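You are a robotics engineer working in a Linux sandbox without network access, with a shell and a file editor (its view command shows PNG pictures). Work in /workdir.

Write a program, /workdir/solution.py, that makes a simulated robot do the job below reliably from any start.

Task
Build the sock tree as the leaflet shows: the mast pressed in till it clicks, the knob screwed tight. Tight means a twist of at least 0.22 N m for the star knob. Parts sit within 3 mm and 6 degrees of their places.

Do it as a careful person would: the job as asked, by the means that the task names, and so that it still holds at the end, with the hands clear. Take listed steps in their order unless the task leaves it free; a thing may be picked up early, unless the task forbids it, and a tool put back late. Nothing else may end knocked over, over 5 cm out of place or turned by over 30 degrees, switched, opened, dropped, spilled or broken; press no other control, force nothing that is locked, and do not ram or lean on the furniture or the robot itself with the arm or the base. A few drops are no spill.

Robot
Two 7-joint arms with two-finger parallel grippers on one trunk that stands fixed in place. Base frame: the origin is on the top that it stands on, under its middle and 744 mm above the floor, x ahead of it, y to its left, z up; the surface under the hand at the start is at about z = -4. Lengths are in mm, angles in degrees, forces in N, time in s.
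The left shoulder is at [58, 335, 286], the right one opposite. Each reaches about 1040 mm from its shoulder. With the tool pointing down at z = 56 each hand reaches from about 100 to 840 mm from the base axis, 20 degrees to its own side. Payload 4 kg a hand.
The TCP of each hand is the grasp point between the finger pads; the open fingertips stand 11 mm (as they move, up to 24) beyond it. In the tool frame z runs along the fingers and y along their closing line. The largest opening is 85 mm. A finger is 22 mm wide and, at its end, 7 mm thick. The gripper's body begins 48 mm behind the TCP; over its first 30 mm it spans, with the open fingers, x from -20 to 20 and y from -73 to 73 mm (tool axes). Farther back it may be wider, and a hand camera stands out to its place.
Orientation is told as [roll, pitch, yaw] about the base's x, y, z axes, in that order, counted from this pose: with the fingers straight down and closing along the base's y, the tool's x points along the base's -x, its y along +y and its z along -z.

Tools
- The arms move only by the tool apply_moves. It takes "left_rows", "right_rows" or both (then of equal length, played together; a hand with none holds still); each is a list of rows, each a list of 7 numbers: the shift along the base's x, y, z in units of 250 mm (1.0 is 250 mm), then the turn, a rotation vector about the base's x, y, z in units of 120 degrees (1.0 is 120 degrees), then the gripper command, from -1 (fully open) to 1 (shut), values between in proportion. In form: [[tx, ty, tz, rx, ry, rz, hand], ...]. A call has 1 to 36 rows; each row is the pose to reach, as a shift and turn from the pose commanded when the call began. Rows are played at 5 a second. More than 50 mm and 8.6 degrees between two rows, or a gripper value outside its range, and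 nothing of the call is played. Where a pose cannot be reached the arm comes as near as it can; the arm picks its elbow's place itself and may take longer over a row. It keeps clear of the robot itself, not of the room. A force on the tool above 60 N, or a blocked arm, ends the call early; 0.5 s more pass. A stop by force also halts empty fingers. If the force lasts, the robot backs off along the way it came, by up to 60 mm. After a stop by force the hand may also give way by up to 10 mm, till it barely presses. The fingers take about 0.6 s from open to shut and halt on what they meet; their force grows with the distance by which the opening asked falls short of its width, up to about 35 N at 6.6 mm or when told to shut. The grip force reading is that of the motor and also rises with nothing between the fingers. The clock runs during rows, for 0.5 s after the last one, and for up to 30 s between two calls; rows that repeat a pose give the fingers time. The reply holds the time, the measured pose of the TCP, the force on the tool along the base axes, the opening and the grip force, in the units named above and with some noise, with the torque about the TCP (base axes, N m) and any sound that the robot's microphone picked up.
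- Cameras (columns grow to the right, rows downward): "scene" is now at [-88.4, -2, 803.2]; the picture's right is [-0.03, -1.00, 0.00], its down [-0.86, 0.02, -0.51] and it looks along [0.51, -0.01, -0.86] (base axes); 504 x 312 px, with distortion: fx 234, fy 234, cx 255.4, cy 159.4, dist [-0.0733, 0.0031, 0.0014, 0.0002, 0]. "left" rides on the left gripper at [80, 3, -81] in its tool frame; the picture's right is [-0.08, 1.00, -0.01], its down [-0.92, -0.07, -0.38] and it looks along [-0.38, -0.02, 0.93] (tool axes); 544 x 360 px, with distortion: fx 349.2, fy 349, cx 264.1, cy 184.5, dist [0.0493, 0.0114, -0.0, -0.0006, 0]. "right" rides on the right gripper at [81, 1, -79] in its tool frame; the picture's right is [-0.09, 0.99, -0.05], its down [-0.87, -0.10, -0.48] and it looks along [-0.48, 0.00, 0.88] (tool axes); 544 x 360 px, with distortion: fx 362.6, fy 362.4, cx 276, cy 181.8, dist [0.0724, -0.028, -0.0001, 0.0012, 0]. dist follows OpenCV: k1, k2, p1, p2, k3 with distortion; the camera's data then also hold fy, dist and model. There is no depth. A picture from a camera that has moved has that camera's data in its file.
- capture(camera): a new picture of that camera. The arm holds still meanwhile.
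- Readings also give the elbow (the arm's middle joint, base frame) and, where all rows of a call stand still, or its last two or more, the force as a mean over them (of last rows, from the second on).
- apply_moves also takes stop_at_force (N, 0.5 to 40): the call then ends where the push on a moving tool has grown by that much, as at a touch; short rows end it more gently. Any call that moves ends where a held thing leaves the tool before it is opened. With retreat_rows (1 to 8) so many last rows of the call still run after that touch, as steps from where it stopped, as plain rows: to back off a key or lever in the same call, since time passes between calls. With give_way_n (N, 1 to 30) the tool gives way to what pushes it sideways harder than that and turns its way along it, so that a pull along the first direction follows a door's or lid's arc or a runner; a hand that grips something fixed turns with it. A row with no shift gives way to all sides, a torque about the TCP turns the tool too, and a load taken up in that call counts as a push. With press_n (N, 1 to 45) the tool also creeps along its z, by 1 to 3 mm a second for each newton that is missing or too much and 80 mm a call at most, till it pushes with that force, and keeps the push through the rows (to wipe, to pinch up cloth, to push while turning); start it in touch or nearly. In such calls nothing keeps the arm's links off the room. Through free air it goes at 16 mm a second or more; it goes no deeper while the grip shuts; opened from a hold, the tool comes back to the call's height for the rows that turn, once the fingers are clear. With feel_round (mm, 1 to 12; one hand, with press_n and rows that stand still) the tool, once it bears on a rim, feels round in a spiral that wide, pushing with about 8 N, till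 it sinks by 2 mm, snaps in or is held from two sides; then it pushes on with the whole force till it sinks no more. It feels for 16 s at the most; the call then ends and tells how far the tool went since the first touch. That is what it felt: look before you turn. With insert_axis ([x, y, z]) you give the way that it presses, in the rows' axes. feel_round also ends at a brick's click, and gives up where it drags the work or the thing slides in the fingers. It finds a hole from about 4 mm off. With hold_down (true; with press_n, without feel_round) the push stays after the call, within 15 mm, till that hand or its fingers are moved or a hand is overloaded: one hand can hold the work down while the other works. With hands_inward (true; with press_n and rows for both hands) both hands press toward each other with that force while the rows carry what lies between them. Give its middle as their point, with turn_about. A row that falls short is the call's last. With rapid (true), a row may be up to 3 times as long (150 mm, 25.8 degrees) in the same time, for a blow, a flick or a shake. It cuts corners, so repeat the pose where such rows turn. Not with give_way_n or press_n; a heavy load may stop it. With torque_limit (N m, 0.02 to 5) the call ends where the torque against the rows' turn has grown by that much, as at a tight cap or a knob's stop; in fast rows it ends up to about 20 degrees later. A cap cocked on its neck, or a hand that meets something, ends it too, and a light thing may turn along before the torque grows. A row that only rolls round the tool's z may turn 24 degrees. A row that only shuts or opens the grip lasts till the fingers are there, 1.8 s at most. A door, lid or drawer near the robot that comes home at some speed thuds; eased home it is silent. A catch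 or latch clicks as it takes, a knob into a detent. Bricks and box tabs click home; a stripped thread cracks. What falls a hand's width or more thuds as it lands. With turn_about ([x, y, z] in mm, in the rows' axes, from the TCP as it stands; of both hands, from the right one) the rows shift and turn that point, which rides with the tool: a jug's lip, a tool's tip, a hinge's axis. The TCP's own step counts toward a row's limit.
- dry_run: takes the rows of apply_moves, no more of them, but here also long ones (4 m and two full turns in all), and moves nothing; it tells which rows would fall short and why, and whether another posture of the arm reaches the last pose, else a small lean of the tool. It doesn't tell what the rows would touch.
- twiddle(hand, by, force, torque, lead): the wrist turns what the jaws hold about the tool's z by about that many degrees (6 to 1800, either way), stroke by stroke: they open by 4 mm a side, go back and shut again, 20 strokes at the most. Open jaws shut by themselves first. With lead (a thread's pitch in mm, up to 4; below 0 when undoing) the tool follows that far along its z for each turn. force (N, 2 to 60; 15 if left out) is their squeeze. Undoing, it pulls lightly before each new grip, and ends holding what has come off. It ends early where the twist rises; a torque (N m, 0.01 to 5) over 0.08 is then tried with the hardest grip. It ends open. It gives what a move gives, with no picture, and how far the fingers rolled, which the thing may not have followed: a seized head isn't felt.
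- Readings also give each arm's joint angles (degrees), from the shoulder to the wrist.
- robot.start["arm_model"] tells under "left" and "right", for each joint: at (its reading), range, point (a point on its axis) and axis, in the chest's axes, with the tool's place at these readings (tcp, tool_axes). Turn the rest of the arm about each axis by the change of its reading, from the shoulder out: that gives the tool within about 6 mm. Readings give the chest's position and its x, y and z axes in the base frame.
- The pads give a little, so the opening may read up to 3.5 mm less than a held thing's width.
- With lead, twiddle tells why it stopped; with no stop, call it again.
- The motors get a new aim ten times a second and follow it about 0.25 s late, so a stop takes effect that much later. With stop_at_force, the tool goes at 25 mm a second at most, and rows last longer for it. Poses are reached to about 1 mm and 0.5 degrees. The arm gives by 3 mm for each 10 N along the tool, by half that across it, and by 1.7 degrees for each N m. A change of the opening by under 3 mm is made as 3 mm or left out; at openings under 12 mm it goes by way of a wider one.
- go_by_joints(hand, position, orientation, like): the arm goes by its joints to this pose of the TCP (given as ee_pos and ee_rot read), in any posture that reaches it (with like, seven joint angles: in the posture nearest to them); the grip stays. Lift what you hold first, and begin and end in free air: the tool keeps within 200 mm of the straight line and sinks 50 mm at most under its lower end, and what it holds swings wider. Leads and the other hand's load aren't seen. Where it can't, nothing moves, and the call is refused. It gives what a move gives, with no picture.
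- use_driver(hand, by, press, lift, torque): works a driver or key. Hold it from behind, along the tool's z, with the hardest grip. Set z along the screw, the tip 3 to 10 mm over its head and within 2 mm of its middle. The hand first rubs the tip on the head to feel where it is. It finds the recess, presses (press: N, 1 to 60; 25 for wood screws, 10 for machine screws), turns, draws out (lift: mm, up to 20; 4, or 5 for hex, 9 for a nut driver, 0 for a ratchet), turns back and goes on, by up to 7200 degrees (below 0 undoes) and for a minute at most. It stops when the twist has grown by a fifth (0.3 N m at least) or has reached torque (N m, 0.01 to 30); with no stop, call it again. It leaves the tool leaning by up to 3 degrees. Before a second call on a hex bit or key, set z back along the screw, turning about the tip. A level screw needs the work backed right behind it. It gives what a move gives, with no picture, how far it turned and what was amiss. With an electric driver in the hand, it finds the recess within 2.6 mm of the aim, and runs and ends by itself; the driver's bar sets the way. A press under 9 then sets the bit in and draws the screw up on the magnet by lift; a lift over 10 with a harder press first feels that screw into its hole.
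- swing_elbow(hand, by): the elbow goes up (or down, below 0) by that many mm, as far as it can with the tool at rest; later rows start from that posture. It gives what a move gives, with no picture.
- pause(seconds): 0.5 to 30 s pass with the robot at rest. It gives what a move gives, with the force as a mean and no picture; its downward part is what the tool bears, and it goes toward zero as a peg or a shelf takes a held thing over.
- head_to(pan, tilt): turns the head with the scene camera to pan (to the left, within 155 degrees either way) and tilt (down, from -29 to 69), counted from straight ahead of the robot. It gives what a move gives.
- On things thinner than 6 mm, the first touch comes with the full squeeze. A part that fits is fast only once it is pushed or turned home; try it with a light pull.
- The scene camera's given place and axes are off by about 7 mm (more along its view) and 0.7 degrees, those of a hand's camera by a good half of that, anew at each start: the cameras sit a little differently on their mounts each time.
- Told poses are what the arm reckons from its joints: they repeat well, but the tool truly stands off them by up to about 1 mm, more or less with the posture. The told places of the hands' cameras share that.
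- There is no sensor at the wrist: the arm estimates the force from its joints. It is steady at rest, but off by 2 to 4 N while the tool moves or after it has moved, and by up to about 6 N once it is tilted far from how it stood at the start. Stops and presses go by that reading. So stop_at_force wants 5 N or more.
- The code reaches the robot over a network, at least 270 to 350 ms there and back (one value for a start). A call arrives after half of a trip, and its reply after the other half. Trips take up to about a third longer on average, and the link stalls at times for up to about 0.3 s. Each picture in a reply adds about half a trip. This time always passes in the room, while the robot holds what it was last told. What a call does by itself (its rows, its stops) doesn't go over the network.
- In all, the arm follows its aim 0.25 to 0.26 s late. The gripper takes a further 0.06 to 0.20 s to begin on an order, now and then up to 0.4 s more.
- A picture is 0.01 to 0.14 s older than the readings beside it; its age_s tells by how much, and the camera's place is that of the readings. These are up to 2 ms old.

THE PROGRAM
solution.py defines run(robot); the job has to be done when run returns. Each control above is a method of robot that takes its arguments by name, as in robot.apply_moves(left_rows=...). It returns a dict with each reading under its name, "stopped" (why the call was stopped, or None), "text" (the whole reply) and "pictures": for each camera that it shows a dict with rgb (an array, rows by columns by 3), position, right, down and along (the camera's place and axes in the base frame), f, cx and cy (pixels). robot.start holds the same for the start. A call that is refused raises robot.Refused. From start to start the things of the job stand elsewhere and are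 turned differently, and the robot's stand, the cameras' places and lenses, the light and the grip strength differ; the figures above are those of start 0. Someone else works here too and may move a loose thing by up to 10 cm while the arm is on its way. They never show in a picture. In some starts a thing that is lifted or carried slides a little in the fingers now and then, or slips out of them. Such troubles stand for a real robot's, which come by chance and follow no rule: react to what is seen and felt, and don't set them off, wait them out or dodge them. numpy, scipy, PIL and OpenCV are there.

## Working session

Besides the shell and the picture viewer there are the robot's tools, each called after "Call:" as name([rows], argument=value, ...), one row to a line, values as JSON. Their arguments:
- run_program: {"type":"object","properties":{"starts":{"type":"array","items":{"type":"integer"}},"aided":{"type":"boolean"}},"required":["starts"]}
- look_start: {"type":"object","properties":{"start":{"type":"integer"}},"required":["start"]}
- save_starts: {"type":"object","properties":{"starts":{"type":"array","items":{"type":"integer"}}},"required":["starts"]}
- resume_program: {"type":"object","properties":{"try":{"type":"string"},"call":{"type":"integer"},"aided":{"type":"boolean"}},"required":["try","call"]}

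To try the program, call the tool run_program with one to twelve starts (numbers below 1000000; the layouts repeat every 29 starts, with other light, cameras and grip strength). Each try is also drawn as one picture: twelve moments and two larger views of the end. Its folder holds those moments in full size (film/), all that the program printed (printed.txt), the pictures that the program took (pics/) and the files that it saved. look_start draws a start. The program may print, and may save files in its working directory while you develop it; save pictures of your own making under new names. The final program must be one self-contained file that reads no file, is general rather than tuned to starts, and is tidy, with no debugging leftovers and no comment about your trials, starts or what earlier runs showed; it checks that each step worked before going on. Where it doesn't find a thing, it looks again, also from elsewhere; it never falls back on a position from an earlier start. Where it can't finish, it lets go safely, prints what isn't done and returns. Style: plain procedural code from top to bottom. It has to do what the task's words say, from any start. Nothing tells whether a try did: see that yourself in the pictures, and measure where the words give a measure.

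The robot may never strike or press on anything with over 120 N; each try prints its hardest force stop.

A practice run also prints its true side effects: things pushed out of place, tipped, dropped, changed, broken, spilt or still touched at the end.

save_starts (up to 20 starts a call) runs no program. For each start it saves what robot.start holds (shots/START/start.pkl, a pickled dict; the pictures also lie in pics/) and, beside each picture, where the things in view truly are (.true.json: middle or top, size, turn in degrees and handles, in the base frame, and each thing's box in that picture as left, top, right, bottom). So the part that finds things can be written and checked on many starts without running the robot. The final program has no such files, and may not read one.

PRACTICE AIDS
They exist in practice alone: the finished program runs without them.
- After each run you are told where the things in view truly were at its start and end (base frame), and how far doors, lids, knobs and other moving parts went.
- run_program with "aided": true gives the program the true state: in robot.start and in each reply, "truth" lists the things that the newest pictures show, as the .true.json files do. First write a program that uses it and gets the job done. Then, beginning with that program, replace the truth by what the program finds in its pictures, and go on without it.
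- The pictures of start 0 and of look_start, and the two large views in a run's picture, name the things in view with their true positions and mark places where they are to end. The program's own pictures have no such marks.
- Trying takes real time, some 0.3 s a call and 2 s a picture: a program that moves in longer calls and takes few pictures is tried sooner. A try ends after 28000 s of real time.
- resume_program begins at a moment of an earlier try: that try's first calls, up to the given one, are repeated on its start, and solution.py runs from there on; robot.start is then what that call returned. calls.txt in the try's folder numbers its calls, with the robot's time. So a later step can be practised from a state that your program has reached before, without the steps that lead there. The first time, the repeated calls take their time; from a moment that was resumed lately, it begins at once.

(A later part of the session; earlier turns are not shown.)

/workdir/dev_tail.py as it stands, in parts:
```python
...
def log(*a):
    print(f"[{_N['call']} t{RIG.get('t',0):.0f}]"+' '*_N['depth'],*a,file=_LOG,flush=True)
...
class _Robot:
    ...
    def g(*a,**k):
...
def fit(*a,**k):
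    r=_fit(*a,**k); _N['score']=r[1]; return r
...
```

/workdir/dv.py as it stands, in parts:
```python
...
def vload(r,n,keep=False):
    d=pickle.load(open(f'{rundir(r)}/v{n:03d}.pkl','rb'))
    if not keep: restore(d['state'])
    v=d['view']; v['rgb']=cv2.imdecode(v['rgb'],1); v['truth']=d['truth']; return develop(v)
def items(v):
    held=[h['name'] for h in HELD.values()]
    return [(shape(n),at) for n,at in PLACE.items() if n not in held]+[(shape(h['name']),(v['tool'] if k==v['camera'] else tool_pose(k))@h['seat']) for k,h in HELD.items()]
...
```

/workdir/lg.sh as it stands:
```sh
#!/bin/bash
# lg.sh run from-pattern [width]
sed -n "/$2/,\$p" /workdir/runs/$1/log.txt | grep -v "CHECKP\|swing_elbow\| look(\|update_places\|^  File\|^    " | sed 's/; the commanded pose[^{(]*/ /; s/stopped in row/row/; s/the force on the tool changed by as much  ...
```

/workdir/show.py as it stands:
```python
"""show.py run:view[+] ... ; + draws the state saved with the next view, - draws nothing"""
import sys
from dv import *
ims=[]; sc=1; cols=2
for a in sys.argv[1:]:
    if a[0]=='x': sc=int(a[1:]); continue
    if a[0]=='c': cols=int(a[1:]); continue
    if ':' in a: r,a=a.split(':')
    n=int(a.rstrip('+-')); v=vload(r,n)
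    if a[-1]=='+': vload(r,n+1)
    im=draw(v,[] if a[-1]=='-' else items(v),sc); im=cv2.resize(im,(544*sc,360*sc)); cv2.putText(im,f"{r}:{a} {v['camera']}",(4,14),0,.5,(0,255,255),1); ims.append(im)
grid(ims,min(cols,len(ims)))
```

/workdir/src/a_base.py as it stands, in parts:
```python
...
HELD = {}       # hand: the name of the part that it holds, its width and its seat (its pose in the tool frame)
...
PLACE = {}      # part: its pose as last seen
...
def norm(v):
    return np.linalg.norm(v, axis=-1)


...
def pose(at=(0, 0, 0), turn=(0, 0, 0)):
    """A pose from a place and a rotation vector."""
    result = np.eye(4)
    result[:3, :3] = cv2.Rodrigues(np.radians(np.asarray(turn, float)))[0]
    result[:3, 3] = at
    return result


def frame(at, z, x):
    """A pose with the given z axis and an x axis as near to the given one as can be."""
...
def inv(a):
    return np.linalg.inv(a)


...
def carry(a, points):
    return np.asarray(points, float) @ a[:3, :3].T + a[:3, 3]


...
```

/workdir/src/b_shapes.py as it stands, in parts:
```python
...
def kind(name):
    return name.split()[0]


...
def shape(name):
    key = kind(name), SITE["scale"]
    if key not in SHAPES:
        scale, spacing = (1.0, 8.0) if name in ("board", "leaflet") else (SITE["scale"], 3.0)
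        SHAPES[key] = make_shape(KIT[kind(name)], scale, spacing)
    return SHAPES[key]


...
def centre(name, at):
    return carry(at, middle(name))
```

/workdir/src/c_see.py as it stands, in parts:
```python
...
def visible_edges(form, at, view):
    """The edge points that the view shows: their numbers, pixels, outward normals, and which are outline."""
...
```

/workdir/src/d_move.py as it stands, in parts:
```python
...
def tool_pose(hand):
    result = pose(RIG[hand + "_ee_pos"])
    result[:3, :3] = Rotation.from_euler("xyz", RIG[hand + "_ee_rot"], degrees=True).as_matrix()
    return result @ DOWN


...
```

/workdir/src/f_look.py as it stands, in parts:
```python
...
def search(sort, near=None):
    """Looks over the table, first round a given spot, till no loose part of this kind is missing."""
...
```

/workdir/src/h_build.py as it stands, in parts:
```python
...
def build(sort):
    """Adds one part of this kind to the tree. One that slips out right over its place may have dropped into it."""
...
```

Call:
run_program(starts=[2,20,21,23,24,25,26,27,28,36,37,42], aided=true)

```text
start 2: the program ran to its end; ended at 1060 s after 370 calls; force stops 0; side effects: none; picture: runs/020_start2/film.png
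truly, at the start (base frame, mm): square hub middle [62.0, 76.0, 13.0], turned -128.0 degrees; drying arm middle [671.0, -390.0, -1.0], turned 121.0 degrees; drying arm middle [593.0, 15.0, 7.0], turned -148.0 degrees; drying arm middle [640.0, -82.0, 24.0], turned -111.0 degrees; drying arm middle [541.0, -89.0, 25.0], turned -133.0 degrees; clamp disc middle [177.0, 241.0, 10.0], turned 88.0 degrees; wooden mast middle [254.0, 85.0, 17.0], turned 57.0 degrees; star knob middle [240.0, 158.0, 12.0], turned 83.0 degrees; sock tree leaflet middle [221.0, -222.0, 126.0], turned 148.0 degrees; sock tree foot middle [376.0, -27.0, 22.0], turned 147.0 degrees; sock tree board middle [391.0, -4.0, 8.0], turned 147.0 degrees
truly, at the end (base frame, mm): square hub middle [376.0, -28.0, 185.0], turned -124.0 degrees; drying arm middle [421.0, 36.0, 199.0], turned 56.0 degrees; drying arm middle [312.0, 17.0, 199.0], turned 145.0 degrees; drying arm middle [440.0, -72.0, 199.0], turned -34.0 degrees; drying arm middle [332.0, -91.0, 199.0], turned -124.0 degrees; clamp disc middle [377.0, -28.0, 216.0], turned 81.0 degrees; wooden mast middle [376.0, -28.0, 124.0], turned 57.0 degrees; star knob middle [376.0, -28.0, 235.0], turned 117.0 degrees; canning lid middle [814.0, -635.0, 207.0], turned -160.0 degrees; empty can middle [741.0, -725.0, 159.0], turned -113.0 degrees; new apple sauce jar middle [814.0, -635.0, 151.0], turned -160.0 degrees; empty can middle [700.0, -788.0, 159.0], turned -153.0 degrees; canning lid middle [880.0, -532.0, 207.0], turned -148.0 degrees; sock tree leaflet middle [221.0, -222.0, 126.0], turned 148.0 degrees
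truly, parts that move: jar sealer pump slides from 0 (shut) to 40 (open) mm: -0 at the start, -0 to -0 on the way, -0 at the end
Trying again: the disc has been moved.
The sock tree is built.
calls 370 views 132 cpu 156 t 1059.9

start 20: the program ran to its end; ended at 1071 s after 338 calls; force stops 0; side effects: none; picture: runs/020_start20/film.png
truly, at the start (base frame, mm): square hub middle [190.0, 119.0, 20.0], turned 101.0 degrees; drying arm middle [564.0, -10.0, 14.0], turned -21.0 degrees; drying arm middle [648.0, -50.0, 32.0], turned 52.0 degrees; drying arm middle [763.0, -118.0, 17.0], turned -2.0 degrees; drying arm middle [612.0, -19.0, 32.0], turned 40.0 degrees; clamp disc middle [207.0, 273.0, 17.0], turned -157.0 degrees; wooden mast middle [308.0, 182.0, 25.0], turned 57.0 degrees; star knob middle [233.0, 193.0, 19.0], turned 46.0 degrees; sock tree leaflet middle [232.0, -154.0, 132.0], turned 150.0 degrees; sock tree foot middle [426.0, 59.0, 31.0], turned 147.0 degrees; sock tree board middle [442.0, 84.0, 14.0], turned 147.0 degrees
truly, at the end (base frame, mm): square hub middle [426.0, 59.0, 211.0], turned 56.0 degrees; drying arm middle [378.0, -12.0, 226.0], turned -124.0 degrees; drying arm middle [497.0, 11.0, 226.0], turned -34.0 degrees; drying arm middle [355.0, 107.0, 226.0], turned 146.0 degrees; drying arm middle [474.0, 130.0, 226.0], turned 56.0 degrees; clamp disc middle [426.0, 58.0, 244.0], turned -163.0 degrees; wooden mast middle [426.0, 59.0, 143.0], turned 57.0 degrees; star knob middle [426.0, 59.0, 265.0], turned 81.0 degrees; empty can middle [746.0, -702.0, 160.0], turned -153.0 degrees; empty can middle [787.0, -639.0, 160.0], turned -113.0 degrees; canning lid middle [850.0, -529.0, 212.0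], turned -96.0 degrees; new apple sauce jar middle [850.0, -529.0, 157.0], turned -96.0 degrees
The sock tree is built.
calls 338 views 125 cpu 147 t 1070.8

start 21: the program ran to its end; ended at 948 s after 347 calls; force stops 0; side effects: none; picture: runs/020_start21/film.png
truly, at the start (base frame, mm): square hub middle [570.0, 295.0, 13.0], turned -170.0 degrees; drying arm middle [683.0, -280.0, 7.0], turned 163.0 degrees; drying arm middle [551.0, -238.0, 25.0], turned 170.0 degrees; drying arm middle [667.0, -70.0, 7.0], turned 53.0 degrees; drying arm middle [604.0, -320.0, 10.0], turned -171.0 degrees; clamp disc middle [626.0, 392.0, 10.0], turned -19.0 degrees; wooden mast middle [611.0, 220.0, 19.0], turned 169.0 degrees; star knob middle [633.0, 299.0, 12.0], turned 121.0 degrees; sock tree foot middle [561.0, 56.0, 23.0], turned 82.0 degrees; sock tree board middle [588.0, 52.0, 8.0], turned 82.0 degrees; sock tree leaflet middle [280.0, 22.0, 126.0], turned 83.0 degrees
truly, at the end (base frame, mm): square hub middle [561.0, 56.0, 195.0], turned 171.0 degrees; drying arm middle [547.0, -25.0, 209.0], turned -100.0 degrees; drying arm middle [574.0, 137.0, 209.0], turned 81.0 degrees; drying arm middle [480.0, 70.0, 209.0], turned 171.0 degrees; drying arm middle [642.0, 43.0, 209.0], turned -9.0 degrees; clamp disc middle [562.0, 56.0, 227.0], turned -26.0 degrees; wooden mast middle [561.0, 56.0, 131.0], turned -99.0 degrees; star knob middle [561.0, 56.0, 247.0], turned -20.0 degrees; jar sealer head middle [507.0, -730.0, 285.0], slid to 0.2 (shut 0.0, open 37.0); jar sealer middle [460.0, -732.0, 227.0], turned 172.0 degrees; canning lid middle [163.0, -589.0, 205.0], turned 162.0 degrees; new apple sauce jar middle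 [163.0, -589.0, 150.0], turned 162.0 degrees
truly, parts that move: jar sealer head slides from 0 (shut) to 37 (open) mm: 0.2 at the start, 0.2 to 0.2 on the way, 0.2 at the end; jar sealer pump slides from 0 (shut) to 41 (open) mm: -0 at the start, -0 to -0 on the way, -0 at the end
The sock tree is built.
calls 347 views 127 cpu 136 t 948.2

start 23: the program ran to its end; ended at 1004 s after 358 calls; force stops 0; side effects: none; picture: runs/020_start23/film.png
truly, at the start (base frame, mm): square hub middle [476.0, 324.0, 13.0], turned 86.0 degrees; drying arm middle [709.0, -22.0, 7.0], turned 106.0 degrees; drying arm middle [740.0, -333.0, 7.0], turned -156.0 degrees; drying arm middle [648.0, -201.0, 24.0], turned 162.0 degrees; drying arm middle [741.0, -151.0, 7.0], turned 163.0 degrees; clamp disc middle [421.0, 193.0, 10.0], turned -122.0 degrees; wooden mast middle [561.0, 158.0, 17.0], turned 12.0 degrees; star knob middle [629.0, 227.0, 12.0], turned -133.0 degrees; sock tree leaflet middle [302.0, -24.0, 124.0], turned 103.0 degrees; sock tree foot middle [569.0, -10.0, 23.0], turned 102.0 degrees; sock tree board middle [596.0, -4.0, 7.0], turned 102.0 degrees
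truly, at the end (base frame, mm): square hub middle [568.0, -10.0, 200.0], turned -170.0 degrees; drying arm middle [554.0, 73.0, 215.0], turned 100.0 degrees; drying arm middle [652.0, 5.0, 215.0], turned 10.0 degrees; drying arm middle [485.0, -24.0, 215.0], turned -170.0 degrees; drying arm middle [583.0, -93.0, 215.0], turned -80.0 degrees; clamp disc middle [569.0, -10.0, 234.0], turned -112.0 degrees; wooden mast middle [568.0, -10.0, 134.0], turned 101.0 degrees; star knob middle [568.0, -10.0, 254.0], turned 44.0 degrees; canning lid middle [515.0, -731.0, 203.0], turned -178.0 degrees; canning lid middle [417.0, -752.0, 203.0], turned -178.0 degrees; new plum jam jar middle [515.0, -731.0, 148.0], turned -178.0 degrees; new apple sauce jar middle [417.0, -752.0, 148.0], turned -178.0 degrees; empty can middle [331.0, -760.0, 152.0], turned -158.0 degrees; empty can middle [258.0, -775.0, 152.0], turned 162.0 degrees; jar sealer pump middle [684.0, -817.0, 241.0], slid to -0.0 (shut 0.0, open 38.0)
truly, parts that move: jar sealer pump slides from 0 (shut) to 38 (open) mm: -0 at the start, -0 to -0 on the way, -0 at the end; jar sealer head slides from 0 (shut) to 35 (open) mm: 0.2 at the start, 0.2 to 0.2 on the way, 0.2 at the end
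The sock tree is built.
calls 358 views 129 cpu 139 t 1003.7

start 24: the program ran to its end; ended at 1000 s after 364 calls; force stops 0; side effects: none; picture: runs/020_start24/film.png
truly, at the start (base frame, mm): square hub middle [68.0, 84.0, 11.0], turned 133.0 degrees; drying arm middle [733.0, -9.0, 2.0], turned -124.0 degrees; drying arm middle [606.0, -124.0, 23.0], turned -127.0 degrees; drying arm middle [526.0, 11.0, 5.0], turned 84.0 degrees; drying arm middle [577.0, 7.0, 13.0], turned 72.0 degrees; clamp disc middle [104.0, 202.0, 9.0], turned -20.0 degrees; wooden mast middle [259.0, 132.0, 17.0], turned -131.0 degrees; star knob middle [178.0, 180.0, 11.0], turned 21.0 degrees; sock tree leaflet middle [238.0, -211.0, 123.0], turned 142.0 degrees; sock tree foot middle [375.0, 12.0, 23.0], turned 143.0 degrees; sock tree board middle [392.0, 34.0, 5.0], turned 143.0 degrees
truly, at the end (base frame, mm): square hub middle [375.0, 12.0, 207.0], turned 53.0 degrees; drying arm middle [445.0, -41.0, 222.0], turned -38.0 degrees; drying arm middle [322.0, -58.0, 222.0], turned -127.0 degrees; drying arm middle [305.0, 66.0, 222.0], turned 142.0 degrees; drying arm middle [429.0, 82.0, 222.0], turned 52.0 degrees; clamp disc middle [374.0, 12.0, 242.0], turned -25.0 degrees; wooden mast middle [375.0, 12.0, 138.0], turned 53.0 degrees; star knob middle [375.0, 12.0, 263.0], turned -94.0 degrees; empty can middle [688.0, -710.0, 148.0], turned -117.0 degrees; new apple sauce jar middle [747.0, -648.0, 143.0], turned -137.0 degrees; empty can middle [643.0, -770.0, 148.0], turned -157.0 degrees; canning lid middle [872.0, -588.0, 194.0], turned -159.0 degrees; sock tree leaflet middle [238.0, -211.0, 123.0], turned 142.0 degrees
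Trying again: the hub did not go in.
The sock tree is built.
calls 364 views 135 cpu 158 t 999.8

start 25: the program ran to its end; ended at 328 s after 127 calls; force stops 0; side effects: none; picture: runs/020_start25/film.png
truly, at the start (base frame, mm): square hub middle [232.0, 181.0, 15.0], turned -18.0 degrees; drying arm middle [696.0, -264.0, 9.0], turned 47.0 degrees; drying arm middle [655.0, -213.0, 27.0], turned -140.0 degrees; drying arm middle [734.0, -114.0, 9.0], turned 124.0 degrees; drying arm middle [509.0, 50.0, 9.0], turned -26.0 degrees; clamp disc middle [252.0, 77.0, 12.0], turned 54.0 degrees; wooden mast middle [349.0, 101.0, 20.0], turned 46.0 degrees; star knob middle [299.0, 284.0, 14.0], turned 10.0 degrees; sock tree foot middle [448.0, -46.0, 27.0], turned 136.0 degrees; sock tree board middle [468.0, -25.0, 9.0], turned 136.0 degrees; sock tree leaflet middle [310.0, -293.0, 127.0], turned 138.0 degrees
truly, at the end (base frame, mm): square hub middle [232.0, 181.0, 15.0], turned -18.0 degrees; drying arm middle [696.0, -264.0, 9.0], turned 47.0 degrees; drying arm middle [655.0, -213.0, 27.0], turned -140.0 degrees; drying arm middle [734.0, -114.0, 9.0], turned 124.0 degrees; drying arm middle [522.0, 77.0, 9.0], turned -14.0 degrees; clamp disc middle [252.0, 77.0, 12.0], turned 54.0 degrees; wooden mast middle [461.0, -36.0, 64.0], turned 46.0 degrees; star knob middle [299.0, 284.0, 14.0], turned 10.0 degrees; sock tree leaflet middle [310.0, -293.0, 127.0], turned 138.0 degrees; empty can middle [671.0, -800.0, 157.0], turned -124.0 degrees; new apple sauce jar middle [737.0, -746.0, 148.0], turned -144.0 degrees; new plum jam jar middle [807.0, -674.0, 148.0], turned -144.0 degrees; empty can middle [619.0,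 -854.0, 157.0], turned -164.0 degrees
Trying again: the mast cannot be made out in the fingers.
Trying again: the mast cannot be made out in the fingers.
Trying again: the mast cannot be made out in the fingers.
Trying again: the mast cannot be made out in the fingers.
Trying again: the mast cannot be made out in the fingers.
Stopped: the mast cannot be made out in the fingers. Not done: set the mast in, press it home, fit hub, fit arm 1, fit arm 2, fit arm 3, fit arm 4, fit disc, fit knob, screw the knob tight.
calls 127 views 52 cpu 70 t 328.2

start 26: the program ran to its end; ended at 1054 s after 383 calls; force stops 0; side effects: none; picture: runs/020_start26/film.png
truly, at the start (base frame, mm): square hub middle [574.0, 300.0, 16.0], turned -78.0 degrees; drying arm middle [669.0, -312.0, 10.0], turned 180.0 degrees; drying arm middle [492.0, -251.0, 26.0], turned 165.0 degrees; drying arm middle [638.0, -157.0, 10.0], turned -77.0 degrees; drying arm middle [620.0, -201.0, 22.0], turned 9.0 degrees; clamp disc middle [644.0, 225.0, 13.0], turned -99.0 degrees; wooden mast middle [603.0, 154.0, 20.0], turned -11.0 degrees; star knob middle [627.0, 326.0, 15.0], turned -71.0 degrees; sock tree leaflet middle [294.0, 5.0, 128.0], turned 79.0 degrees; sock tree foot middle [552.0, 0.0, 26.0], turned 79.0 degrees; sock tree board middle [579.0, -6.0, 9.0], turned 79.0 degrees
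truly, at the end (base frame, mm): square hub middle [552.0, 0.0, 203.0], turned -101.0 degrees; drying arm middle [635.0, -16.0, 218.0], turned -11.0 degrees; drying arm middle [469.0, 15.0, 218.0], turned 169.0 degrees; drying arm middle [568.0, 82.0, 218.0], turned 79.0 degrees; drying arm middle [536.0, -83.0, 218.0], turned -101.0 degrees; clamp disc middle [551.0, 0.0, 236.0], turned -114.0 degrees; wooden mast middle [552.0, 0.0, 137.0], turned 79.0 degrees; star knob middle [552.0, 0.0, 257.0], turned 77.0 degrees; jar sealer head middle [462.0, -783.0, 271.0], slid to 0.2 (shut 0.0, open 34.0); canning lid middle [235.0, -694.0, 210.0], turned 147.0 degrees; new plum jam jar middle [235.0, -694.0, 154.0], turned 147.0 degrees; jar sealer middle [419.0, -784.0, 218.0], turned 169.0 degrees; canning lid middle [95.0, -661.0, 210.0], turned 115.0 degrees
truly, parts that move: jar sealer head slides from 0 (shut) to 34 (open) mm: 0.2 at the start, 0.2 to 0.2 on the way, 0.2 at the end; jar sealer pump slides from 0 (shut) to 38 (open) mm: -0 at the start, -0 to -0 on the way, -0 at the end
Trying again: the arm slipped out.
The sock tree is built.
calls 383 views 136 cpu 148 t 1053.3

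start 27: the program ran to its end; ended at 1138 s after 381 calls; force stops 0; side effects: none; picture: runs/020_start27/film.png
truly, at the start (base frame, mm): square hub middle [363.0, 265.0, 14.0], turned -22.0 degrees; drying arm middle [690.0, -430.0, -1.0], turned 53.0 degrees; drying arm middle [682.0, -197.0, 26.0], turned -174.0 degrees; drying arm middle [732.0, -27.0, 8.0], turned 149.0 degrees; drying arm middle [644.0, -73.0, 8.0], turned 49.0 degrees; clamp disc middle [284.0, 167.0, 11.0], turned 117.0 degrees; wooden mast middle [440.0, 124.0, 20.0], turned -151.0 degrees; star knob middle [425.0, 304.0, 13.0], turned -130.0 degrees; sock tree leaflet middle [263.0, -178.0, 125.0], turned 115.0 degrees; sock tree foot middle [505.0, -25.0, 25.0], turned 124.0 degrees; sock tree board middle [530.0, -8.0, 8.0], turned 124.0 degrees
truly, at the end (base frame, mm): square hub middle [505.0, -25.0, 209.0], turned -57.0 degrees; drying arm middle [579.0, 23.0, 224.0], turned 33.0 degrees; drying arm middle [553.0, -99.0, 224.0], turned -57.0 degrees; drying arm middle [458.0, 49.0, 224.0], turned 123.0 degrees; drying arm middle [432.0, -73.0, 224.0], turned -147.0 degrees; clamp disc middle [504.0, -25.0, 244.0], turned 119.0 degrees; wooden mast middle [505.0, -25.0, 140.0], turned -56.0 degrees; star knob middle [505.0, -25.0, 265.0], turned 52.0 degrees; new plum jam jar middle [699.0, -708.0, 147.0], turned 175.0 degrees; canning lid middle [632.0, -804.0, 200.0], turned -145.0 degrees; empty can middle [564.0, -809.0, 152.0], turned -136.0 degrees; new apple sauce jar middle [632.0, -804.0, 147.0], turned -145.0 degrees; sock tree leaflet middle [263.0, -178.0, 125.0], turned 115.0 degrees
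truly, parts that move: jar sealer head slides from 0 (shut) to 36 (open) mm: 0.2 at the start, 0.2 to 0.2 on the way, 0.2 at the end
Trying again: the mast slipped out.
The sock tree is built.
calls 381 views 133 cpu 184 t 1138.1

start 28: the program ran to its end; ended at 1004 s after 367 calls; force stops 0; side effects: none; picture: runs/020_start28/film.png
truly, at the start (base frame, mm): square hub middle [209.0, 122.0, 10.0], turned -157.0 degrees; drying arm middle [741.0, -293.0, -4.0], turned -159.0 degrees; drying arm middle [752.0, -82.0, -2.0], turned -136.0 degrees; drying arm middle [558.0, 67.0, 4.0], turned -83.0 degrees; drying arm middle [474.0, -139.0, 4.0], turned 22.0 degrees; clamp disc middle [319.0, 154.0, 7.0], turned 35.0 degrees; wooden mast middle [366.0, 114.0, 16.0], turned -146.0 degrees; star knob middle [358.0, 298.0, 9.0], turned 16.0 degrees; sock tree leaflet middle [232.0, -188.0, 123.0], turned 127.0 degrees; sock tree board middle [463.0, -13.0, 5.0], turned 127.0 degrees; sock tree foot middle [440.0, -31.0, 20.0], turned 127.0 degrees
truly, at the end (base frame, mm): square hub middle [440.0, -30.0, 186.0], turned -143.0 degrees; drying arm middle [504.0, 17.0, 200.0], turned 36.0 degrees; drying arm middle [393.0, 33.0, 200.0], turned 127.0 degrees; drying arm middle [376.0, -78.0, 200.0], turned -143.0 degrees; drying arm middle [487.0, -94.0, 200.0], turned -54.0 degrees; clamp disc middle [440.0, -30.0, 218.0], turned 42.0 degrees; wooden mast middle [440.0, -30.0, 124.0], turned 37.0 degrees; star knob middle [440.0, -30.0, 237.0], turned 11.0 degrees; canning lid middle [618.0, -767.0, 206.0], turned -153.0 degrees; new plum jam jar middle [698.0, -707.0, 149.0], turned -153.0 degrees; new apple sauce jar middle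 [618.0, -767.0, 149.0], turned -153.0 degrees; empty can middle [544.0, -810.0, 154.0], turned -133.0 degrees; empty can middle [484.0, -855.0, 154.0], turned -173.0 degrees
truly, parts that move: jar sealer head slides from 0 (shut) to 36 (open) mm: 0.2 at the start, 0.2 to 0.2 on the way, 0.2 at the end
The sock tree is built.
calls 367 views 131 cpu 144 t 1003.4

start 36: the program ran to its end; ended at 1143 s after 392 calls; force stops 0; side effects: none; picture: runs/020_start36/film.png
truly, at the start (base frame, mm): square hub middle [765.0, -190.0, 12.0], turned 7.0 degrees; drying arm middle [174.0, -180.0, 6.0], turned 7.0 degrees; drying arm middle [267.0, -331.0, 6.0], turned 95.0 degrees; drying arm middle [357.0, -253.0, 6.0], turned 170.0 degrees; drying arm middle [329.0, -343.0, 3.0], turned 89.0 degrees; clamp disc middle [777.0, 8.0, 9.0], turned -142.0 degrees; wooden mast middle [659.0, -110.0, 18.0], turned 97.0 degrees; star knob middle [678.0, 57.0, 8.0], turned -165.0 degrees; sock tree leaflet middle [528.0, 163.0, 124.0], turned 4.0 degrees; sock tree foot middle [500.0, -120.0, 23.0], turned 7.0 degrees; sock tree board middle [503.0, -149.0, 6.0], turned 7.0 degrees
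truly, at the end (base frame, mm): square hub middle [500.0, -121.0, 207.0], turned -83.0 degrees; drying arm middle [587.0, -111.0, 222.0], turned 7.0 degrees; drying arm middle [413.0, -130.0, 222.0], turned -174.0 degrees; drying arm middle [490.0, -33.0, 222.0], turned 96.0 degrees; drying arm middle [509.0, -208.0, 222.0], turned -83.0 degrees; clamp disc middle [500.0, -121.0, 242.0], turned -135.0 degrees; wooden mast middle [500.0, -120.0, 138.0], turned 97.0 degrees; star knob middle [500.0, -120.0, 263.0], turned 9.0 degrees; orange t-shirt middle [339.0, 621.0, 23.0], its own corners (two of the hem, then the upper outer ends) [[329.0, 638.0, 12.0], [326.0, 617.0, -8.0], [402.0, 610.0, -8.0], [239.0, 584.0, -2.0]], the middle of its top edge [343.0, 559.0, -8.0], 19% lying open; sock tree leaflet middle [528.0, 163.0, 124.0], turned 4.0 degrees
The sock tree is built.
calls 392 views 133 cpu 174 t 1143.1

start 37: the program ran to its end; ended at 1004 s after 350 calls; force stops 0; side effects: none; picture: runs/020_start37/film.png
truly, at the start (base frame, mm): square hub middle [332.0, 285.0, 12.0], turned -13.0 degrees; drying arm middle [649.0, -367.0, 10.0], turned -62.0 degrees; drying arm middle [603.0, -251.0, 25.0], turned -9.0 degrees; drying arm middle [681.0, -21.0, 7.0], turned 98.0 degrees; drying arm middle [578.0, -127.0, 7.0], turned 66.0 degrees; clamp disc middle [482.0, 310.0, 10.0], turned -14.0 degrees; wooden mast middle [496.0, 154.0, 19.0], turned -175.0 degrees; star knob middle [608.0, 275.0, 12.0], turned 85.0 degrees; sock tree foot middle [501.0, -6.0, 24.0], turned 97.0 degrees; sock tree leaflet middle [206.0, -22.0, 125.0], turned 97.0 degrees; sock tree board middle [530.0, -2.0, 7.0], turned 97.0 degrees
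truly, at the end (base frame, mm): square hub middle [501.0, -6.0, 204.0], turned -83.0 degrees; drying arm middle [511.0, -91.0, 219.0], turned -83.0 degrees; drying arm middle [586.0, 4.0, 219.0], turned 7.0 degrees; drying arm middle [491.0, 80.0, 219.0], turned 97.0 degrees; drying arm middle [416.0, -15.0, 219.0], turned -174.0 degrees; clamp disc middle [501.0, -6.0, 238.0], turned -8.0 degrees; wooden mast middle [501.0, -6.0, 136.0], turned -83.0 degrees; star knob middle [501.0, -6.0, 259.0], turned 95.0 degrees; canning lid middle [377.0, -694.0, 195.0], turned -175.0 degrees; new plum jam jar middle [377.0, -694.0, 144.0], turned -175.0 degrees; canning lid middle [287.0, -732.0, 195.0], turned 177.0 degrees; jar sealer head middle [656.0, -778.0, 282.0], slid to 0.2 (shut 0.0, open 37.0); jar sealer pump middle [544.0, -822.0, 251.0], slid to -0.0 (shut 0.0, open 41.0); new apple sauce jar middle [287.0, -732.0, 144.0], turned 177.0 degrees; jar sealer middle [612.0, -793.0, 224.0], turned -173.0 degrees; empty can middle [202.0, -733.0, 155.0], turned -163.0 degrees
truly, parts that move: jar sealer head slides from 0 (shut) to 37 (open) mm: 0.2 at the start, 0.2 to 0.2 on the way, 0.2 at the end; jar sealer pump slides from 0 (shut) to 41 (open) mm: -0 at the start, -0 to -0 on the way, -0 at the end
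Trying again: the hub has been moved.
The sock tree is built.
calls 350 views 130 cpu 153 t 1004.3

start 42: the program ran to its end; ended at 1036 s after 364 calls; force stops 0; side effects: none; picture: runs/020_start42/film.png
truly, at the start (base frame, mm): square hub middle [608.0, 178.0, 18.0], turned 163.0 degrees; drying arm middle [667.0, -367.0, 13.0], turned 75.0 degrees; drying arm middle [701.0, -129.0, 13.0], turned 80.0 degrees; drying arm middle [593.0, -268.0, 20.0], turned 79.0 degrees; drying arm middle [741.0, -134.0, 7.0], turned 92.0 degrees; clamp disc middle [446.0, 167.0, 16.0], turned -98.0 degrees; wooden mast middle [584.0, 103.0, 24.0], turned 176.0 degrees; star knob middle [534.0, 187.0, 18.0], turned 161.0 degrees; sock tree leaflet middle [301.0, -139.0, 131.0], turned 85.0 degrees; sock tree foot middle [553.0, -59.0, 29.0], turned 89.0 degrees; sock tree board middle [581.0, -60.0, 13.0], turned 89.0 degrees
truly, at the end (base frame, mm): square hub middle [554.0, -59.0, 195.0], turned -92.0 degrees; drying arm middle [554.0, -139.0, 209.0], turned -90.0 degrees; drying arm middle [475.0, -57.0, 209.0], turned 178.0 degrees; drying arm middle [633.0, -62.0, 209.0], turned -1.0 degrees; drying arm middle [554.0, 20.0, 209.0], turned 90.0 degrees; clamp disc middle [553.0, -59.0, 227.0], turned -104.0 degrees; wooden mast middle [554.0, -59.0, 133.0], turned -92.0 degrees; star knob middle [554.0, -59.0, 246.0], turned 68.0 degrees; canning lid middle [343.0, -802.0, 203.0], turned -152.0 degrees; canning lid middle [235.0, -747.0, 203.0], turned 169.0 degrees; jar sealer head middle [595.0, -846.0, 292.0], slid to 0.3 (shut 0.0, open 37.0); new plum jam jar middle [343.0, -802.0, 152.0], turned -152.0 degrees; new apple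 sauce jar middle [235.0, -747.0, 152.0], turned 169.0 degrees; jar sealer pump middle [475.0, -874.0, 260.0], slid to -0.0 (shut 0.0, open 42.0); jar sealer middle [548.0, -854.0, 233.0], turned 179.0 degrees; empty can middle [151.0, -735.0, 160.0], turned -171.0 degrees
truly, parts that move: jar sealer head slides from 0 (shut) to 37 (open) mm: 0.3 at the start, 0.3 to 0.3 on the way, 0.3 at the end; jar sealer pump slides from 0 (shut) to 42 (open) mm: -0 at the start, -0 to -0 on the way, -0 at the end
The sock tree is built.
calls 364 views 129 cpu 141 t 1036.3
```

```bash
cd /workdir && ./lg.sh 020_start25 'rough_foot' 210 | grep -v "TRAVEL F\|search(" | head -36; ./lg.sh 020_start25 ' put_down' 200 | tail -8;  grep -m1 "did not go in" -B16 runs/020_start24/log.txt | grep -v "CHECKP\| look(\|update_pl" | cut -c1-230
```

```text
[29 t55]  rough_foot(list8) -> [<[448.7 -47.4  11.2] z[  0   0 100] x[69 72  0]>, 0.42] 4s
[29 t55]  fit_leaflet(list8) -> 0.31 4s
[46 t100]  calibrate(list16, <[448.7 -47.4  11.2] z[  0   0 100] x[69 72  0]>) -> [<[447.3 -46.2   2.6] z[  0   0 100] x[69 72  0]>, 0.65] 
[46 t100]  fit_leaflet(list8) -> 0.34 5s
[46 t100]   detect(mast, list8) -> [[0.57, <[275.6   2.3  24.3] z[59 80 -4] x[  -4   -2 -100]>]] 10s
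[46 t100]   detect(hub, list8) -> [[0.73, <[230.8 180.7   1.8] z[  1  -1 100] x[ 95 -31  -1]>]] 3s
[46 t100]   detect(arm, list8) -> [[0.55, <[ 706.5 -169.3   23.8] z[  0   0 100] x[-77 -64   0]>], [0.55, <[447.7  81.3   9.3] z[-43 -90  -7] x[ 90 -43   1]>], [0.55, <[ 646.7 -311.8    9. ] z[ 73 -69  -1] x[69
[46 t100]   detect(disc, list8) -> [[0.67, <[251.   76.6   2.4] z[  1  -1 100] x[99 11  0]>], [0.24, <[446.1 -49.2  21.3] z[   3    1 -100] x[100   0   3]>]] 3s
[46 t100]   detect(knob, list8) -> [[0.64, <[298.1 283.9   2. ] z[  0  -2 100] x[98 18  0]>]] 
[46 t100] build(mast)
[46 t100]  locate(mast)
[50 t135]    detect(mast, [view22, view23]) -> [[0.65, <[275.8   2.2  24.6] z[59 81 -4] x[  -4   -2 -100]>]] 
[50 t135]  options 314 [('3.35', 'left', '[ 0.   0.  90.7]', '0.30'), ('3.60', 'left', '[ 0.   0.  90.7]', '0.30'), ('3.85', 'left', '[  0.    0.  117.3]', '0.80')]
[53 t146]  unmoved(mast, view24) -> True 
[53 t146]  grasp(left, mast, {..}, <[334.9  82.1  35. ] z[-33 -42 -85] x[-49 -69  53]>)
[54 t146]   > apply_moves {'stop_at_force': 9} STOP: None  ([335.1, 81.6, 35.6], 'F', [-0.8, 0.0, 2.2], 'M', [0.02, -0.21, -0.13], 'w', 43.5)
[55 t152]   shut 21.1 29.4 [-0.3, -0.1, 2.0]
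[55 t152]  -> True
[59 t162]  insert(left, 2, view25)
[59 t162]   look_on(left, <[447.3 -46.2  19.2] z[  0   0 100] x[-69 -72   0]>)
[61 t166]   -> True
[63 t166]   see_tree([foot], [447.3 -46.2  34.8], [view25, view27]) -> 0.60 
[63 t166]      tree d [-0.5 -0.8  0.1] [-0.1]
[63 t166]   see_held(left, [view27, view28]) -> 0.59 
[63 t166]      seat d [ 8.9 -0.   2.5] [-0.  14.4  0.4] c [444.6 -50.6 182.1] ([454.0, -43.0, 141.0], 46.0, 15)
[65 t170]   > apply_moves {'stop_at_force': 7} STOP: None  ([457.0, -36.3, 162.6], 'F', [-2.0, 2.2, 3.6], 'M', [0.34, -0.16, -0.02], 'w', 21.1)
[67 t172]   see_tree([foot], [447.3 -46.2  34.8], [view25, view29]) -> 0.68 
[67 t172]      tree d [0.3 0.1 0.1] [-0.1]
[67 t172]   see_held(left, [view29, view30]) -> 0.61 
[67 t172]      seat d [ 8.4 -0.2 -3. ] [ 0.  16.7 -0.3] c [443.  -50.4 172.2] ([450.0, -43.0, 140.0], 46.0, 16)
[69 t176]   > apply_moves {'stop_at_force': 7} STOP: None  ([458.2, -35.4, 161.8], 'F', [-2.2, 0.6, -3.6], 'M', [-0.13, 0.16, -0.06], 'w', 21.1)
[69 t177]   lower(left, <[458.6 -35.3 127. ] z[-69 -72   2] x[  -1   -1 -100]>, 5)
[70 t177]    > apply_moves {'stop_at_force': 6} STOP: row 6 (left hand): touch ([458.0, -35.6, 157.0], 'F', [-3.7, -0.1, 0.1], 'M', [0.16, -0.01, -0.07], 'w', 21.1)
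[71 t179]    > apply_moves {'press_n': 9, 'feel_round': 3, 'insert_axis': [0, 0, -1]} STOP: None {'left_mean force': [-5.63, -0.86, 5.83], 'right_mean force': [-0.87, -2.01, 1.77], 'the left tool went since the
[71 t179]       ["left joints allow a turn about the tool's z of: [270.0, -130.0]", 'the left tool went since the first touch: [0.1, -0.9, -7.4]']
[72 t196]    > apply_moves {'stop_at_force': 6} STOP: row 4 (left hand): touch ([458.1, -35.7, 148.9], 'F', [-4.5, -1.6, 0.0], 'M', [0.06, -0.04, 0.0], 'w', 21.1)
[122 t312] put_down(left)
[123 t316] -> False
[124 t316] > apply_moves {'stop_at_force': 6} STOP: row 18 (left hand): touch ([462.2, -34.0, 99.4], 'F', [-3.5, -1.6, 1.6], 'M', [0.2, -0.35, -0.13], 'w', 21.1)
[124 t321] let_go(left)
[98 t248]   see_tree([mast], [373.2  14.2 225.2], [view35, view37]) -> 0.64 
[98 t248]      tree d [ 0.3 -0.3  0.1] [0.8]
[98 t248]   see_held(right, [view37, view38]) -> 0.68 
[98 t248]      seat d [-2.3  0.1  1.9] [0.  0.4 0.2] c [370.4  15.9 285.4] ([372.0, 14.0, 286.0], 52.0, 1)
[100 t253]   > apply_moves {'stop_at_force': 7} STOP: None  ([378.9, 9.0, 288.4], 'F', [1.6, 0.1, -0.6], 'M', [0.27, 0.21, 0.15], 'w', 61.2)
[102 t254]   see_tree([mast], [373.2  14.2 225.2], [view35, view39]) -> 0.63 
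[102 t254]      tree d [-0.1 -0.   0.1] [0.3]
[102 t254]   see_held(right, [view39, view40]) -> 0.62 
[102 t254]      seat d [-0.1 -0.1 -0.2] [ 0.  -0.1  0. ] c [372.8  13.5 276.9] ([374.0, 12.0, 277.0], 53.0, 0)
[104 t258]   > apply_moves {'stop_at_force': 7} STOP: None  ([379.3, 9.7, 284.3], 'F', [1.1, 0.5, 0.1], 'M', [0.41, 0.09, 0.24], 'w', 61.2)
[104 t260]   lower(right, <[379.6   9.4 217.2] z[-41  30 -86] x[ 70 -51 -51]>, 3)
[105 t260]    > apply_moves {'stop_at_force': 6} STOP: None  ([379.6, 9.6, 231.6], 'F', [0.1, -0.3, 0.5], 'M', [0.12, -0.1, -0.05], 'w', 61.2)
[106 t268]    > apply_moves {'stop_at_force': 6} STOP: stopped in row 12 (right hand): the force on the tool changed by as much as was asked; the commanded pose now lies on the row's line, as far along as the tool got  ([380.0, 9.
[108 t271]   see_held(right, [view41, view42]) -> 0.51 
[108 t271]      seat d [-2.   0.2 -3.3] [ 0.   0.6 -0.1] c [373.7  13.9 210.8] ([375.0, 12.0, 207.0], 54.0, 0)
[108 t271]   astray(<[373.7  13.8 198.2] z[  0   1 100] x[ 81 -59   1]>, <[373.4  13.9 193.1] z[  0   0 100] x[ 81 -59   0]>) -> [5.14, 0.40] 
[108 t271]   TROUBLE the hub did not go in
```

```bash
cd /workdir && ./py show.py 020_start25:27+ 020_start25:28+ 020_start25:29 020_start25:30+ 020_start24:41+ 020_start24:42+
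```

```text
(no output)
```

View /workdir/tmp/a.png

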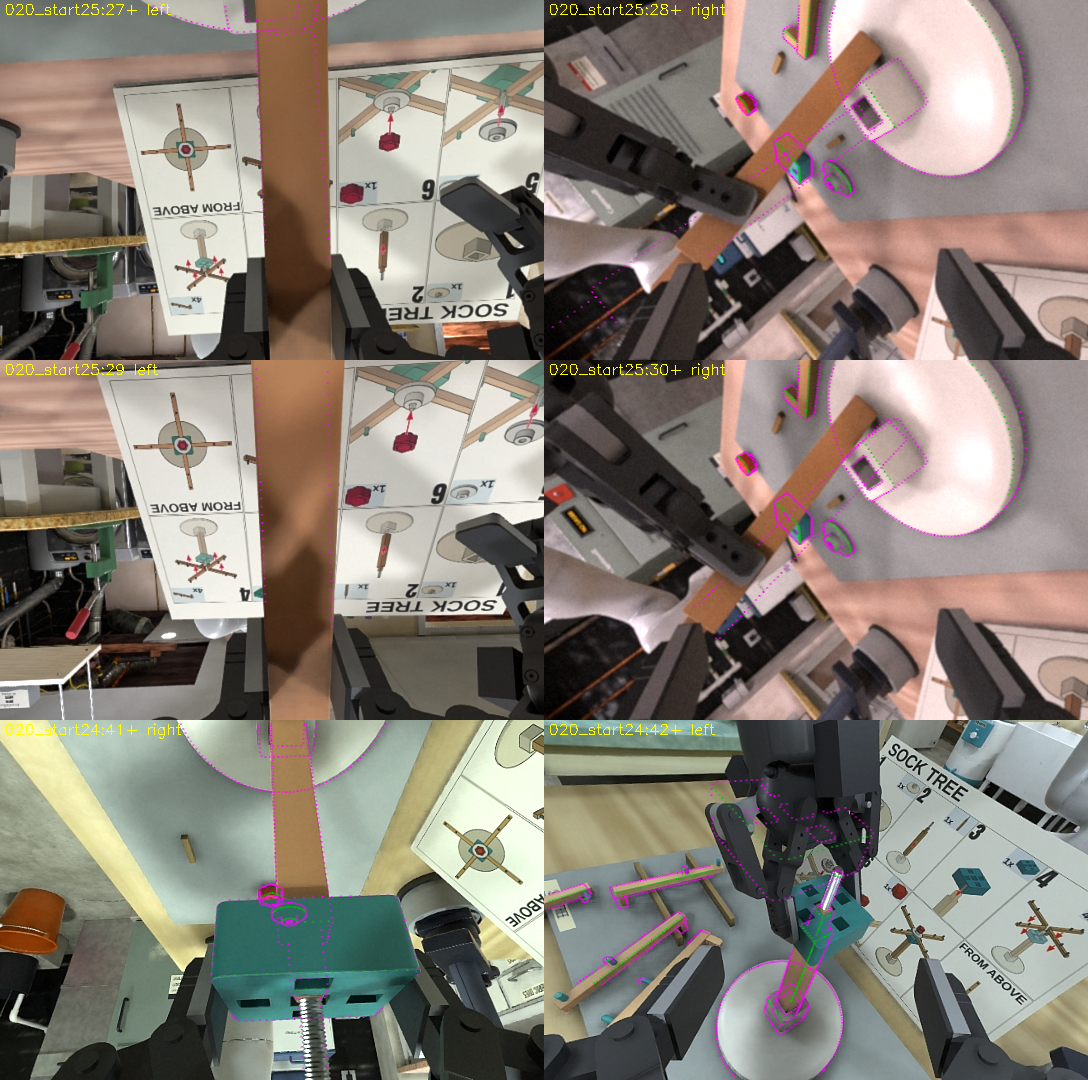

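```bash
cd /workdir && cat > tmp/t33.py <<'EOF'
from dv import *
for n in (24,25,26,27,28,29,30):
    v=vload('020_start25',n); t=[t for t in v['truth'] if 'mast' in t['name']]
    T=tool_pose('left'); print(n,v['camera'],T[:3,3],T[:3,2]*100,[(x['centre'],x.get('tilt')) for x in t], [carry(inv(T),x['centre']) for x in t], centre('mast',HELD['left']['seat']) if HELD else '')
# slides seen in all runs
import re
for f in sorted(glob.glob('runs/0[12][890]_*/log.txt')):
    if f[5:8] not in('018','019','020'): continue
    L=open(f).read().split('\n'); out=[]
    for i,l in enumerate(L):
        m=re.search(r'seat d \[(.*?)\] \[(.*?)\] c \[(.*?)\] \(\[(.*?)\]',l)
        if ' build(' in l: part=l.split('build(')[1][:-1]
        if m:
            d,r,c,t=[np.array(g.replace(',',' ').split(),float) for g in m.groups()]
            if norm(d)>4 or norm(r)>5 or norm(c-t)>3: out.append(f'{part} d{d[[0,2]]} r{r[:2]} e{norm(c-t):.0f}')
    if out: print(f[5:-8],'; '.join(out[:7]))
EOF
./py tmp/t33.py; sed -n 53,62p runs/020_start25/calls.txt | cut -c1-200;  ./py show.py 020_start25:24 020_start25:25
```

```text
24 left [352.3 105.5  81.2] [-32.9 -42.3 -84.4] [([315.0, 58.0, 21.0], 86)] [array([18.7,  0.7, 83.2])] 
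25 left [502.1 -35.8 176.9] [-52.  -53.2 -66.8] [([496.0, -42.0, 144.0], 6)] [array([18.7,  0. , 28.4])] [-27.5  -0.    0.7]
26 right [458.7 -36.4 168.6] [-59.2 -63.  -50.3] [([454.0, -43.0, 141.0], 15)] [array([19.8,  0.7, 20.8])] [-27.5  -0.    0.7]
27 left [458.7 -36.4 168.6] [-59.2 -63.  -50.3] [([454.0, -43.0, 141.0], 15)] [array([19.8,  0.7, 20.8])] [-27.5  -0.    0.7]
28 right [458.7 -36.4 168.6] [-59.2 -63.  -50.3] [([454.0, -43.0, 141.0], 15)] [array([19.8,  0.7, 20.8])] [-27.5  -0.    0.7]
29 left [457.  -36.3 162.6] [-67.5 -68.9 -26.4] [([450.0, -43.0, 140.0], 16)] [array([19.3, -0.1, 15.3])] [-21.7  -0.2  10.5]
30 right [457.  -36.3 162.6] [-67.5 -68.9 -26.4] [([450.0, -43.0, 140.0], 16)] [array([19.3, -0.1, 15.3])] [-21.7  -0.2  10.5]
018_start7 mast d[ 6.1 -3.5] r[  0.  -11.3] e16; mast d[-6.1  3.2] r[-0.  11.3] e1
018_start8 hub d[-0.5 10.4] r[-0.  -1.2] e1
019_start18 hub d[0.6 5.3] r[-0.  -0.6] e1
019_start3 arm d[-3.5  2.8] r[-0.   4.6] e2
019_start4 knob d[1.3 0.8] r[0.  0.9] e3; knob d[-0.2 -0.2] r[0.  0.3] e3; knob d[-0.   0.4] r[-0.  -1.1] e4
019_start9 hub d[0.9 7.3] r[-0.  -1.7] e1
020_start20 knob d[-0.1 -0.1] r[0.  1.1] e3
020_start21 disc d[-0.4  7.2] r[ 0.  -2.4] e1
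020_start24 mast d[-1.9  1.1] r[-0.   0.8] e4; hub d[-2.  -3.3] r[0.  0.6] e4
020_start25 mast d[8.9 2.5] r[-0.  14.4] e43; mast d[ 8.4 -3. ] r[ 0.  16.7] e34; mast d[0.1 6.4] r[-0.  -8.7] e27; mast d[ 0.3 -1.4] r[ 0.  -1.5] e26; mast d[-0.2 -0.2] r[-0.   1.1] e26; mast d[-0.1  0. ] r[-0.   0.8] e27; mast d[-0.1  0.8] r[-0.   0.8] e27
020_start26 disc d[0.4 4.2] r[-0.  -0.2] e1
020_start27 arm d[-0.9  1.1] r[-0. -8.] e0; arm d[-2.4  0.9] r[0.  6.1] e0
53 146.5 s capture
54 149.9 s apply_moves
55 151.6 s apply_moves
56 153.6 s apply_moves
57 159.9 s apply_moves
58 160.2 s capture
59 162.2 s apply_moves
60 165.9 s apply_moves
61 166.2 s capture
62 166.7 s capture
```

View /workdir/tmp/a.png

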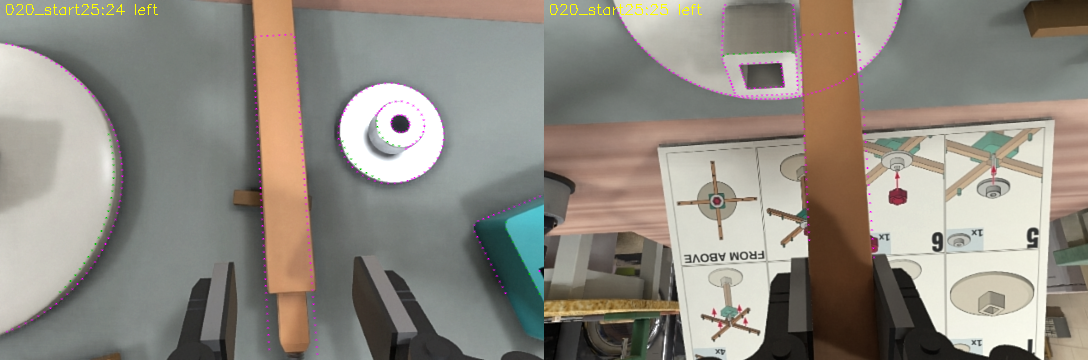

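```bash
cd /workdir && cat > tmp/t34.py <<'EOF'
from dv import *
import re
LENGTH={"mast":Z,"arm":X}
def ends(name,at,view):
    form=shape(name); keep=np.abs(form["tangents"]@LENGTH[kind(name)])<0.5
    e={k:(v if k in("boxes","solids") else v[keep]) for k,v in form.items()}
    pv=frame(at[:3,3],at[:3,:3]@LENGTH[kind(name)],at[:3,1])
    a,s=fit(e,at,[view],(8,4,2),(.1,.1,2,.01,.01,.01),pv)
    return s,int(visible_edges(e,a,view)[3].sum())
R={}
for f in sorted(glob.glob('runs/0[12][90]_*/log.txt')):
    if f[5:8] not in('019','020'): continue
    txt=open(f).read()
    for m in re.finditer(r'unmoved\((mast|arm \d), view(\d+)\) -> True',txt):
        name=m[1]; v=vload(f[:-8],int(m[2])); at,_=fit(shape(name), PLACE[name], [v], (6, 4, 2), (0.5, 0.5, 0.1, 0.1, 0.1, 0.5))
        R.setdefault(('un',kind(name)),[]).append((ends(name,at,v),f[5:-8],m[2]))
        R.setdefault(('unF',kind(name)),[]).extend((ends(name,at@pose(LENGTH[kind(name)]*d),v),) for d in (-60,-30,30,60))
    for m in re.finditer(r'(?:insert|hand_over)\((\w+),(?:.*\n)*?.*see_held\(\w+, \[view(\d+)',txt):
        v=vload(f[:-8],int(m[2])); h=v['camera']
        if h not in HELD: continue
        name=HELD[h]['name']
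        if kind(name) not in LENGTH: continue
        at=v['tool']@HELD[h]['seat']; at,s=fit(shape(name), at, [v], (6, 4, 2), (0.5, 0.5, 0.5, 0.5, 0.5, 0.5))
        R.setdefault(('held',kind(name)),[]).append((ends(name,at,v),f[5:-8],m[2]))
        R.setdefault(('heldF',kind(name)),[]).extend((ends(name,at@pose(LENGTH[kind(name)]*d),v),) for d in (-60,-30,30,60))
for k,r in R.items():
    s=np.array([x[0] for x in r]); print(k,len(r),'score pct',(np.percentile(s[:,0],[0,5,25,50,75,95,100])*100).round(),'n',np.percentile(s[:,1],[0,5,25,50]))
    if 'F' not in k[0]: print('   ',[(float(round(x[0][0],2)),x[0][1],x[1][2:],x[2]) for x in sorted(r)[:6]])
EOF
./py tmp/t34.py
```

```text
('un', 'mast') 27 score pct [ 0. 28. 48. 50. 51. 54. 55.] n [6. 6. 6. 7.]
    [(0.0, 7, '0_start25', '24'), (0.28, 7, '0_start26', '20'), (0.3, 12, '9_start5', '20'), (0.35, 7, '0_start36', '20'), (0.35, 28, '0_start2', '20'), (0.48, 6, '0_start28', '20')]
('unF', 'mast') 108 score pct [ 0.  0.  0.  2.  4. 19. 55.] n [0. 6. 6. 7.]
('un', 'arm') 97 score pct [26. 36. 43. 48. 52. 56. 64.] n [14.  21.6 25.  35. ]
    [(0.26, 35, '9_start5', '75'), (0.29, 47, '9_start15', '98'), (0.32, 30, '0_start20', '60'), (0.34, 27, '0_start36', '47'), (0.34, 39, '9_start16', '62'), (0.36, 49, '0_start20', '75')]
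('unF', 'arm') 388 score pct [ 0.  0.  1.  5. 10. 16. 27.] n [ 4. 17. 24. 32.]
('held', 'mast') 35 score pct [ 0.  0. 32. 42. 52. 65. 66.] n [0. 0. 5. 6.]
    [(0.0, 0, '9_start9', '26'), (0.0, 0, '0_start25', '35'), (0.0, 0, '0_start25', '39'), (0.0, 0, '0_start25', '43'), (0.0, 0, '0_start25', '47'), (0.0, 0, '0_start25', '51')]
('heldF', 'mast') 140 score pct [ 0.  0.  0.  2.  6. 32. 62.] n [0. 0. 0. 6.]
('held', 'arm') 153 score pct [10. 29. 44. 50. 55. 61. 70.] n [ 4. 10. 16. 22.]
    [(0.1, 13, '0_start26', '83'), (0.2, 16, '9_start5', '80'), (0.21, 10, '9_start4', '67'), (0.24, 13, '9_start15', '54'), (0.24, 25, '9_start12', '54'), (0.26, 27, '9_start19', '65')]
('heldF', 'arm') 612 score pct [ 0.  0.  1.  3.  9. 19. 58.] n [ 0.  3.  8. 15.]
```

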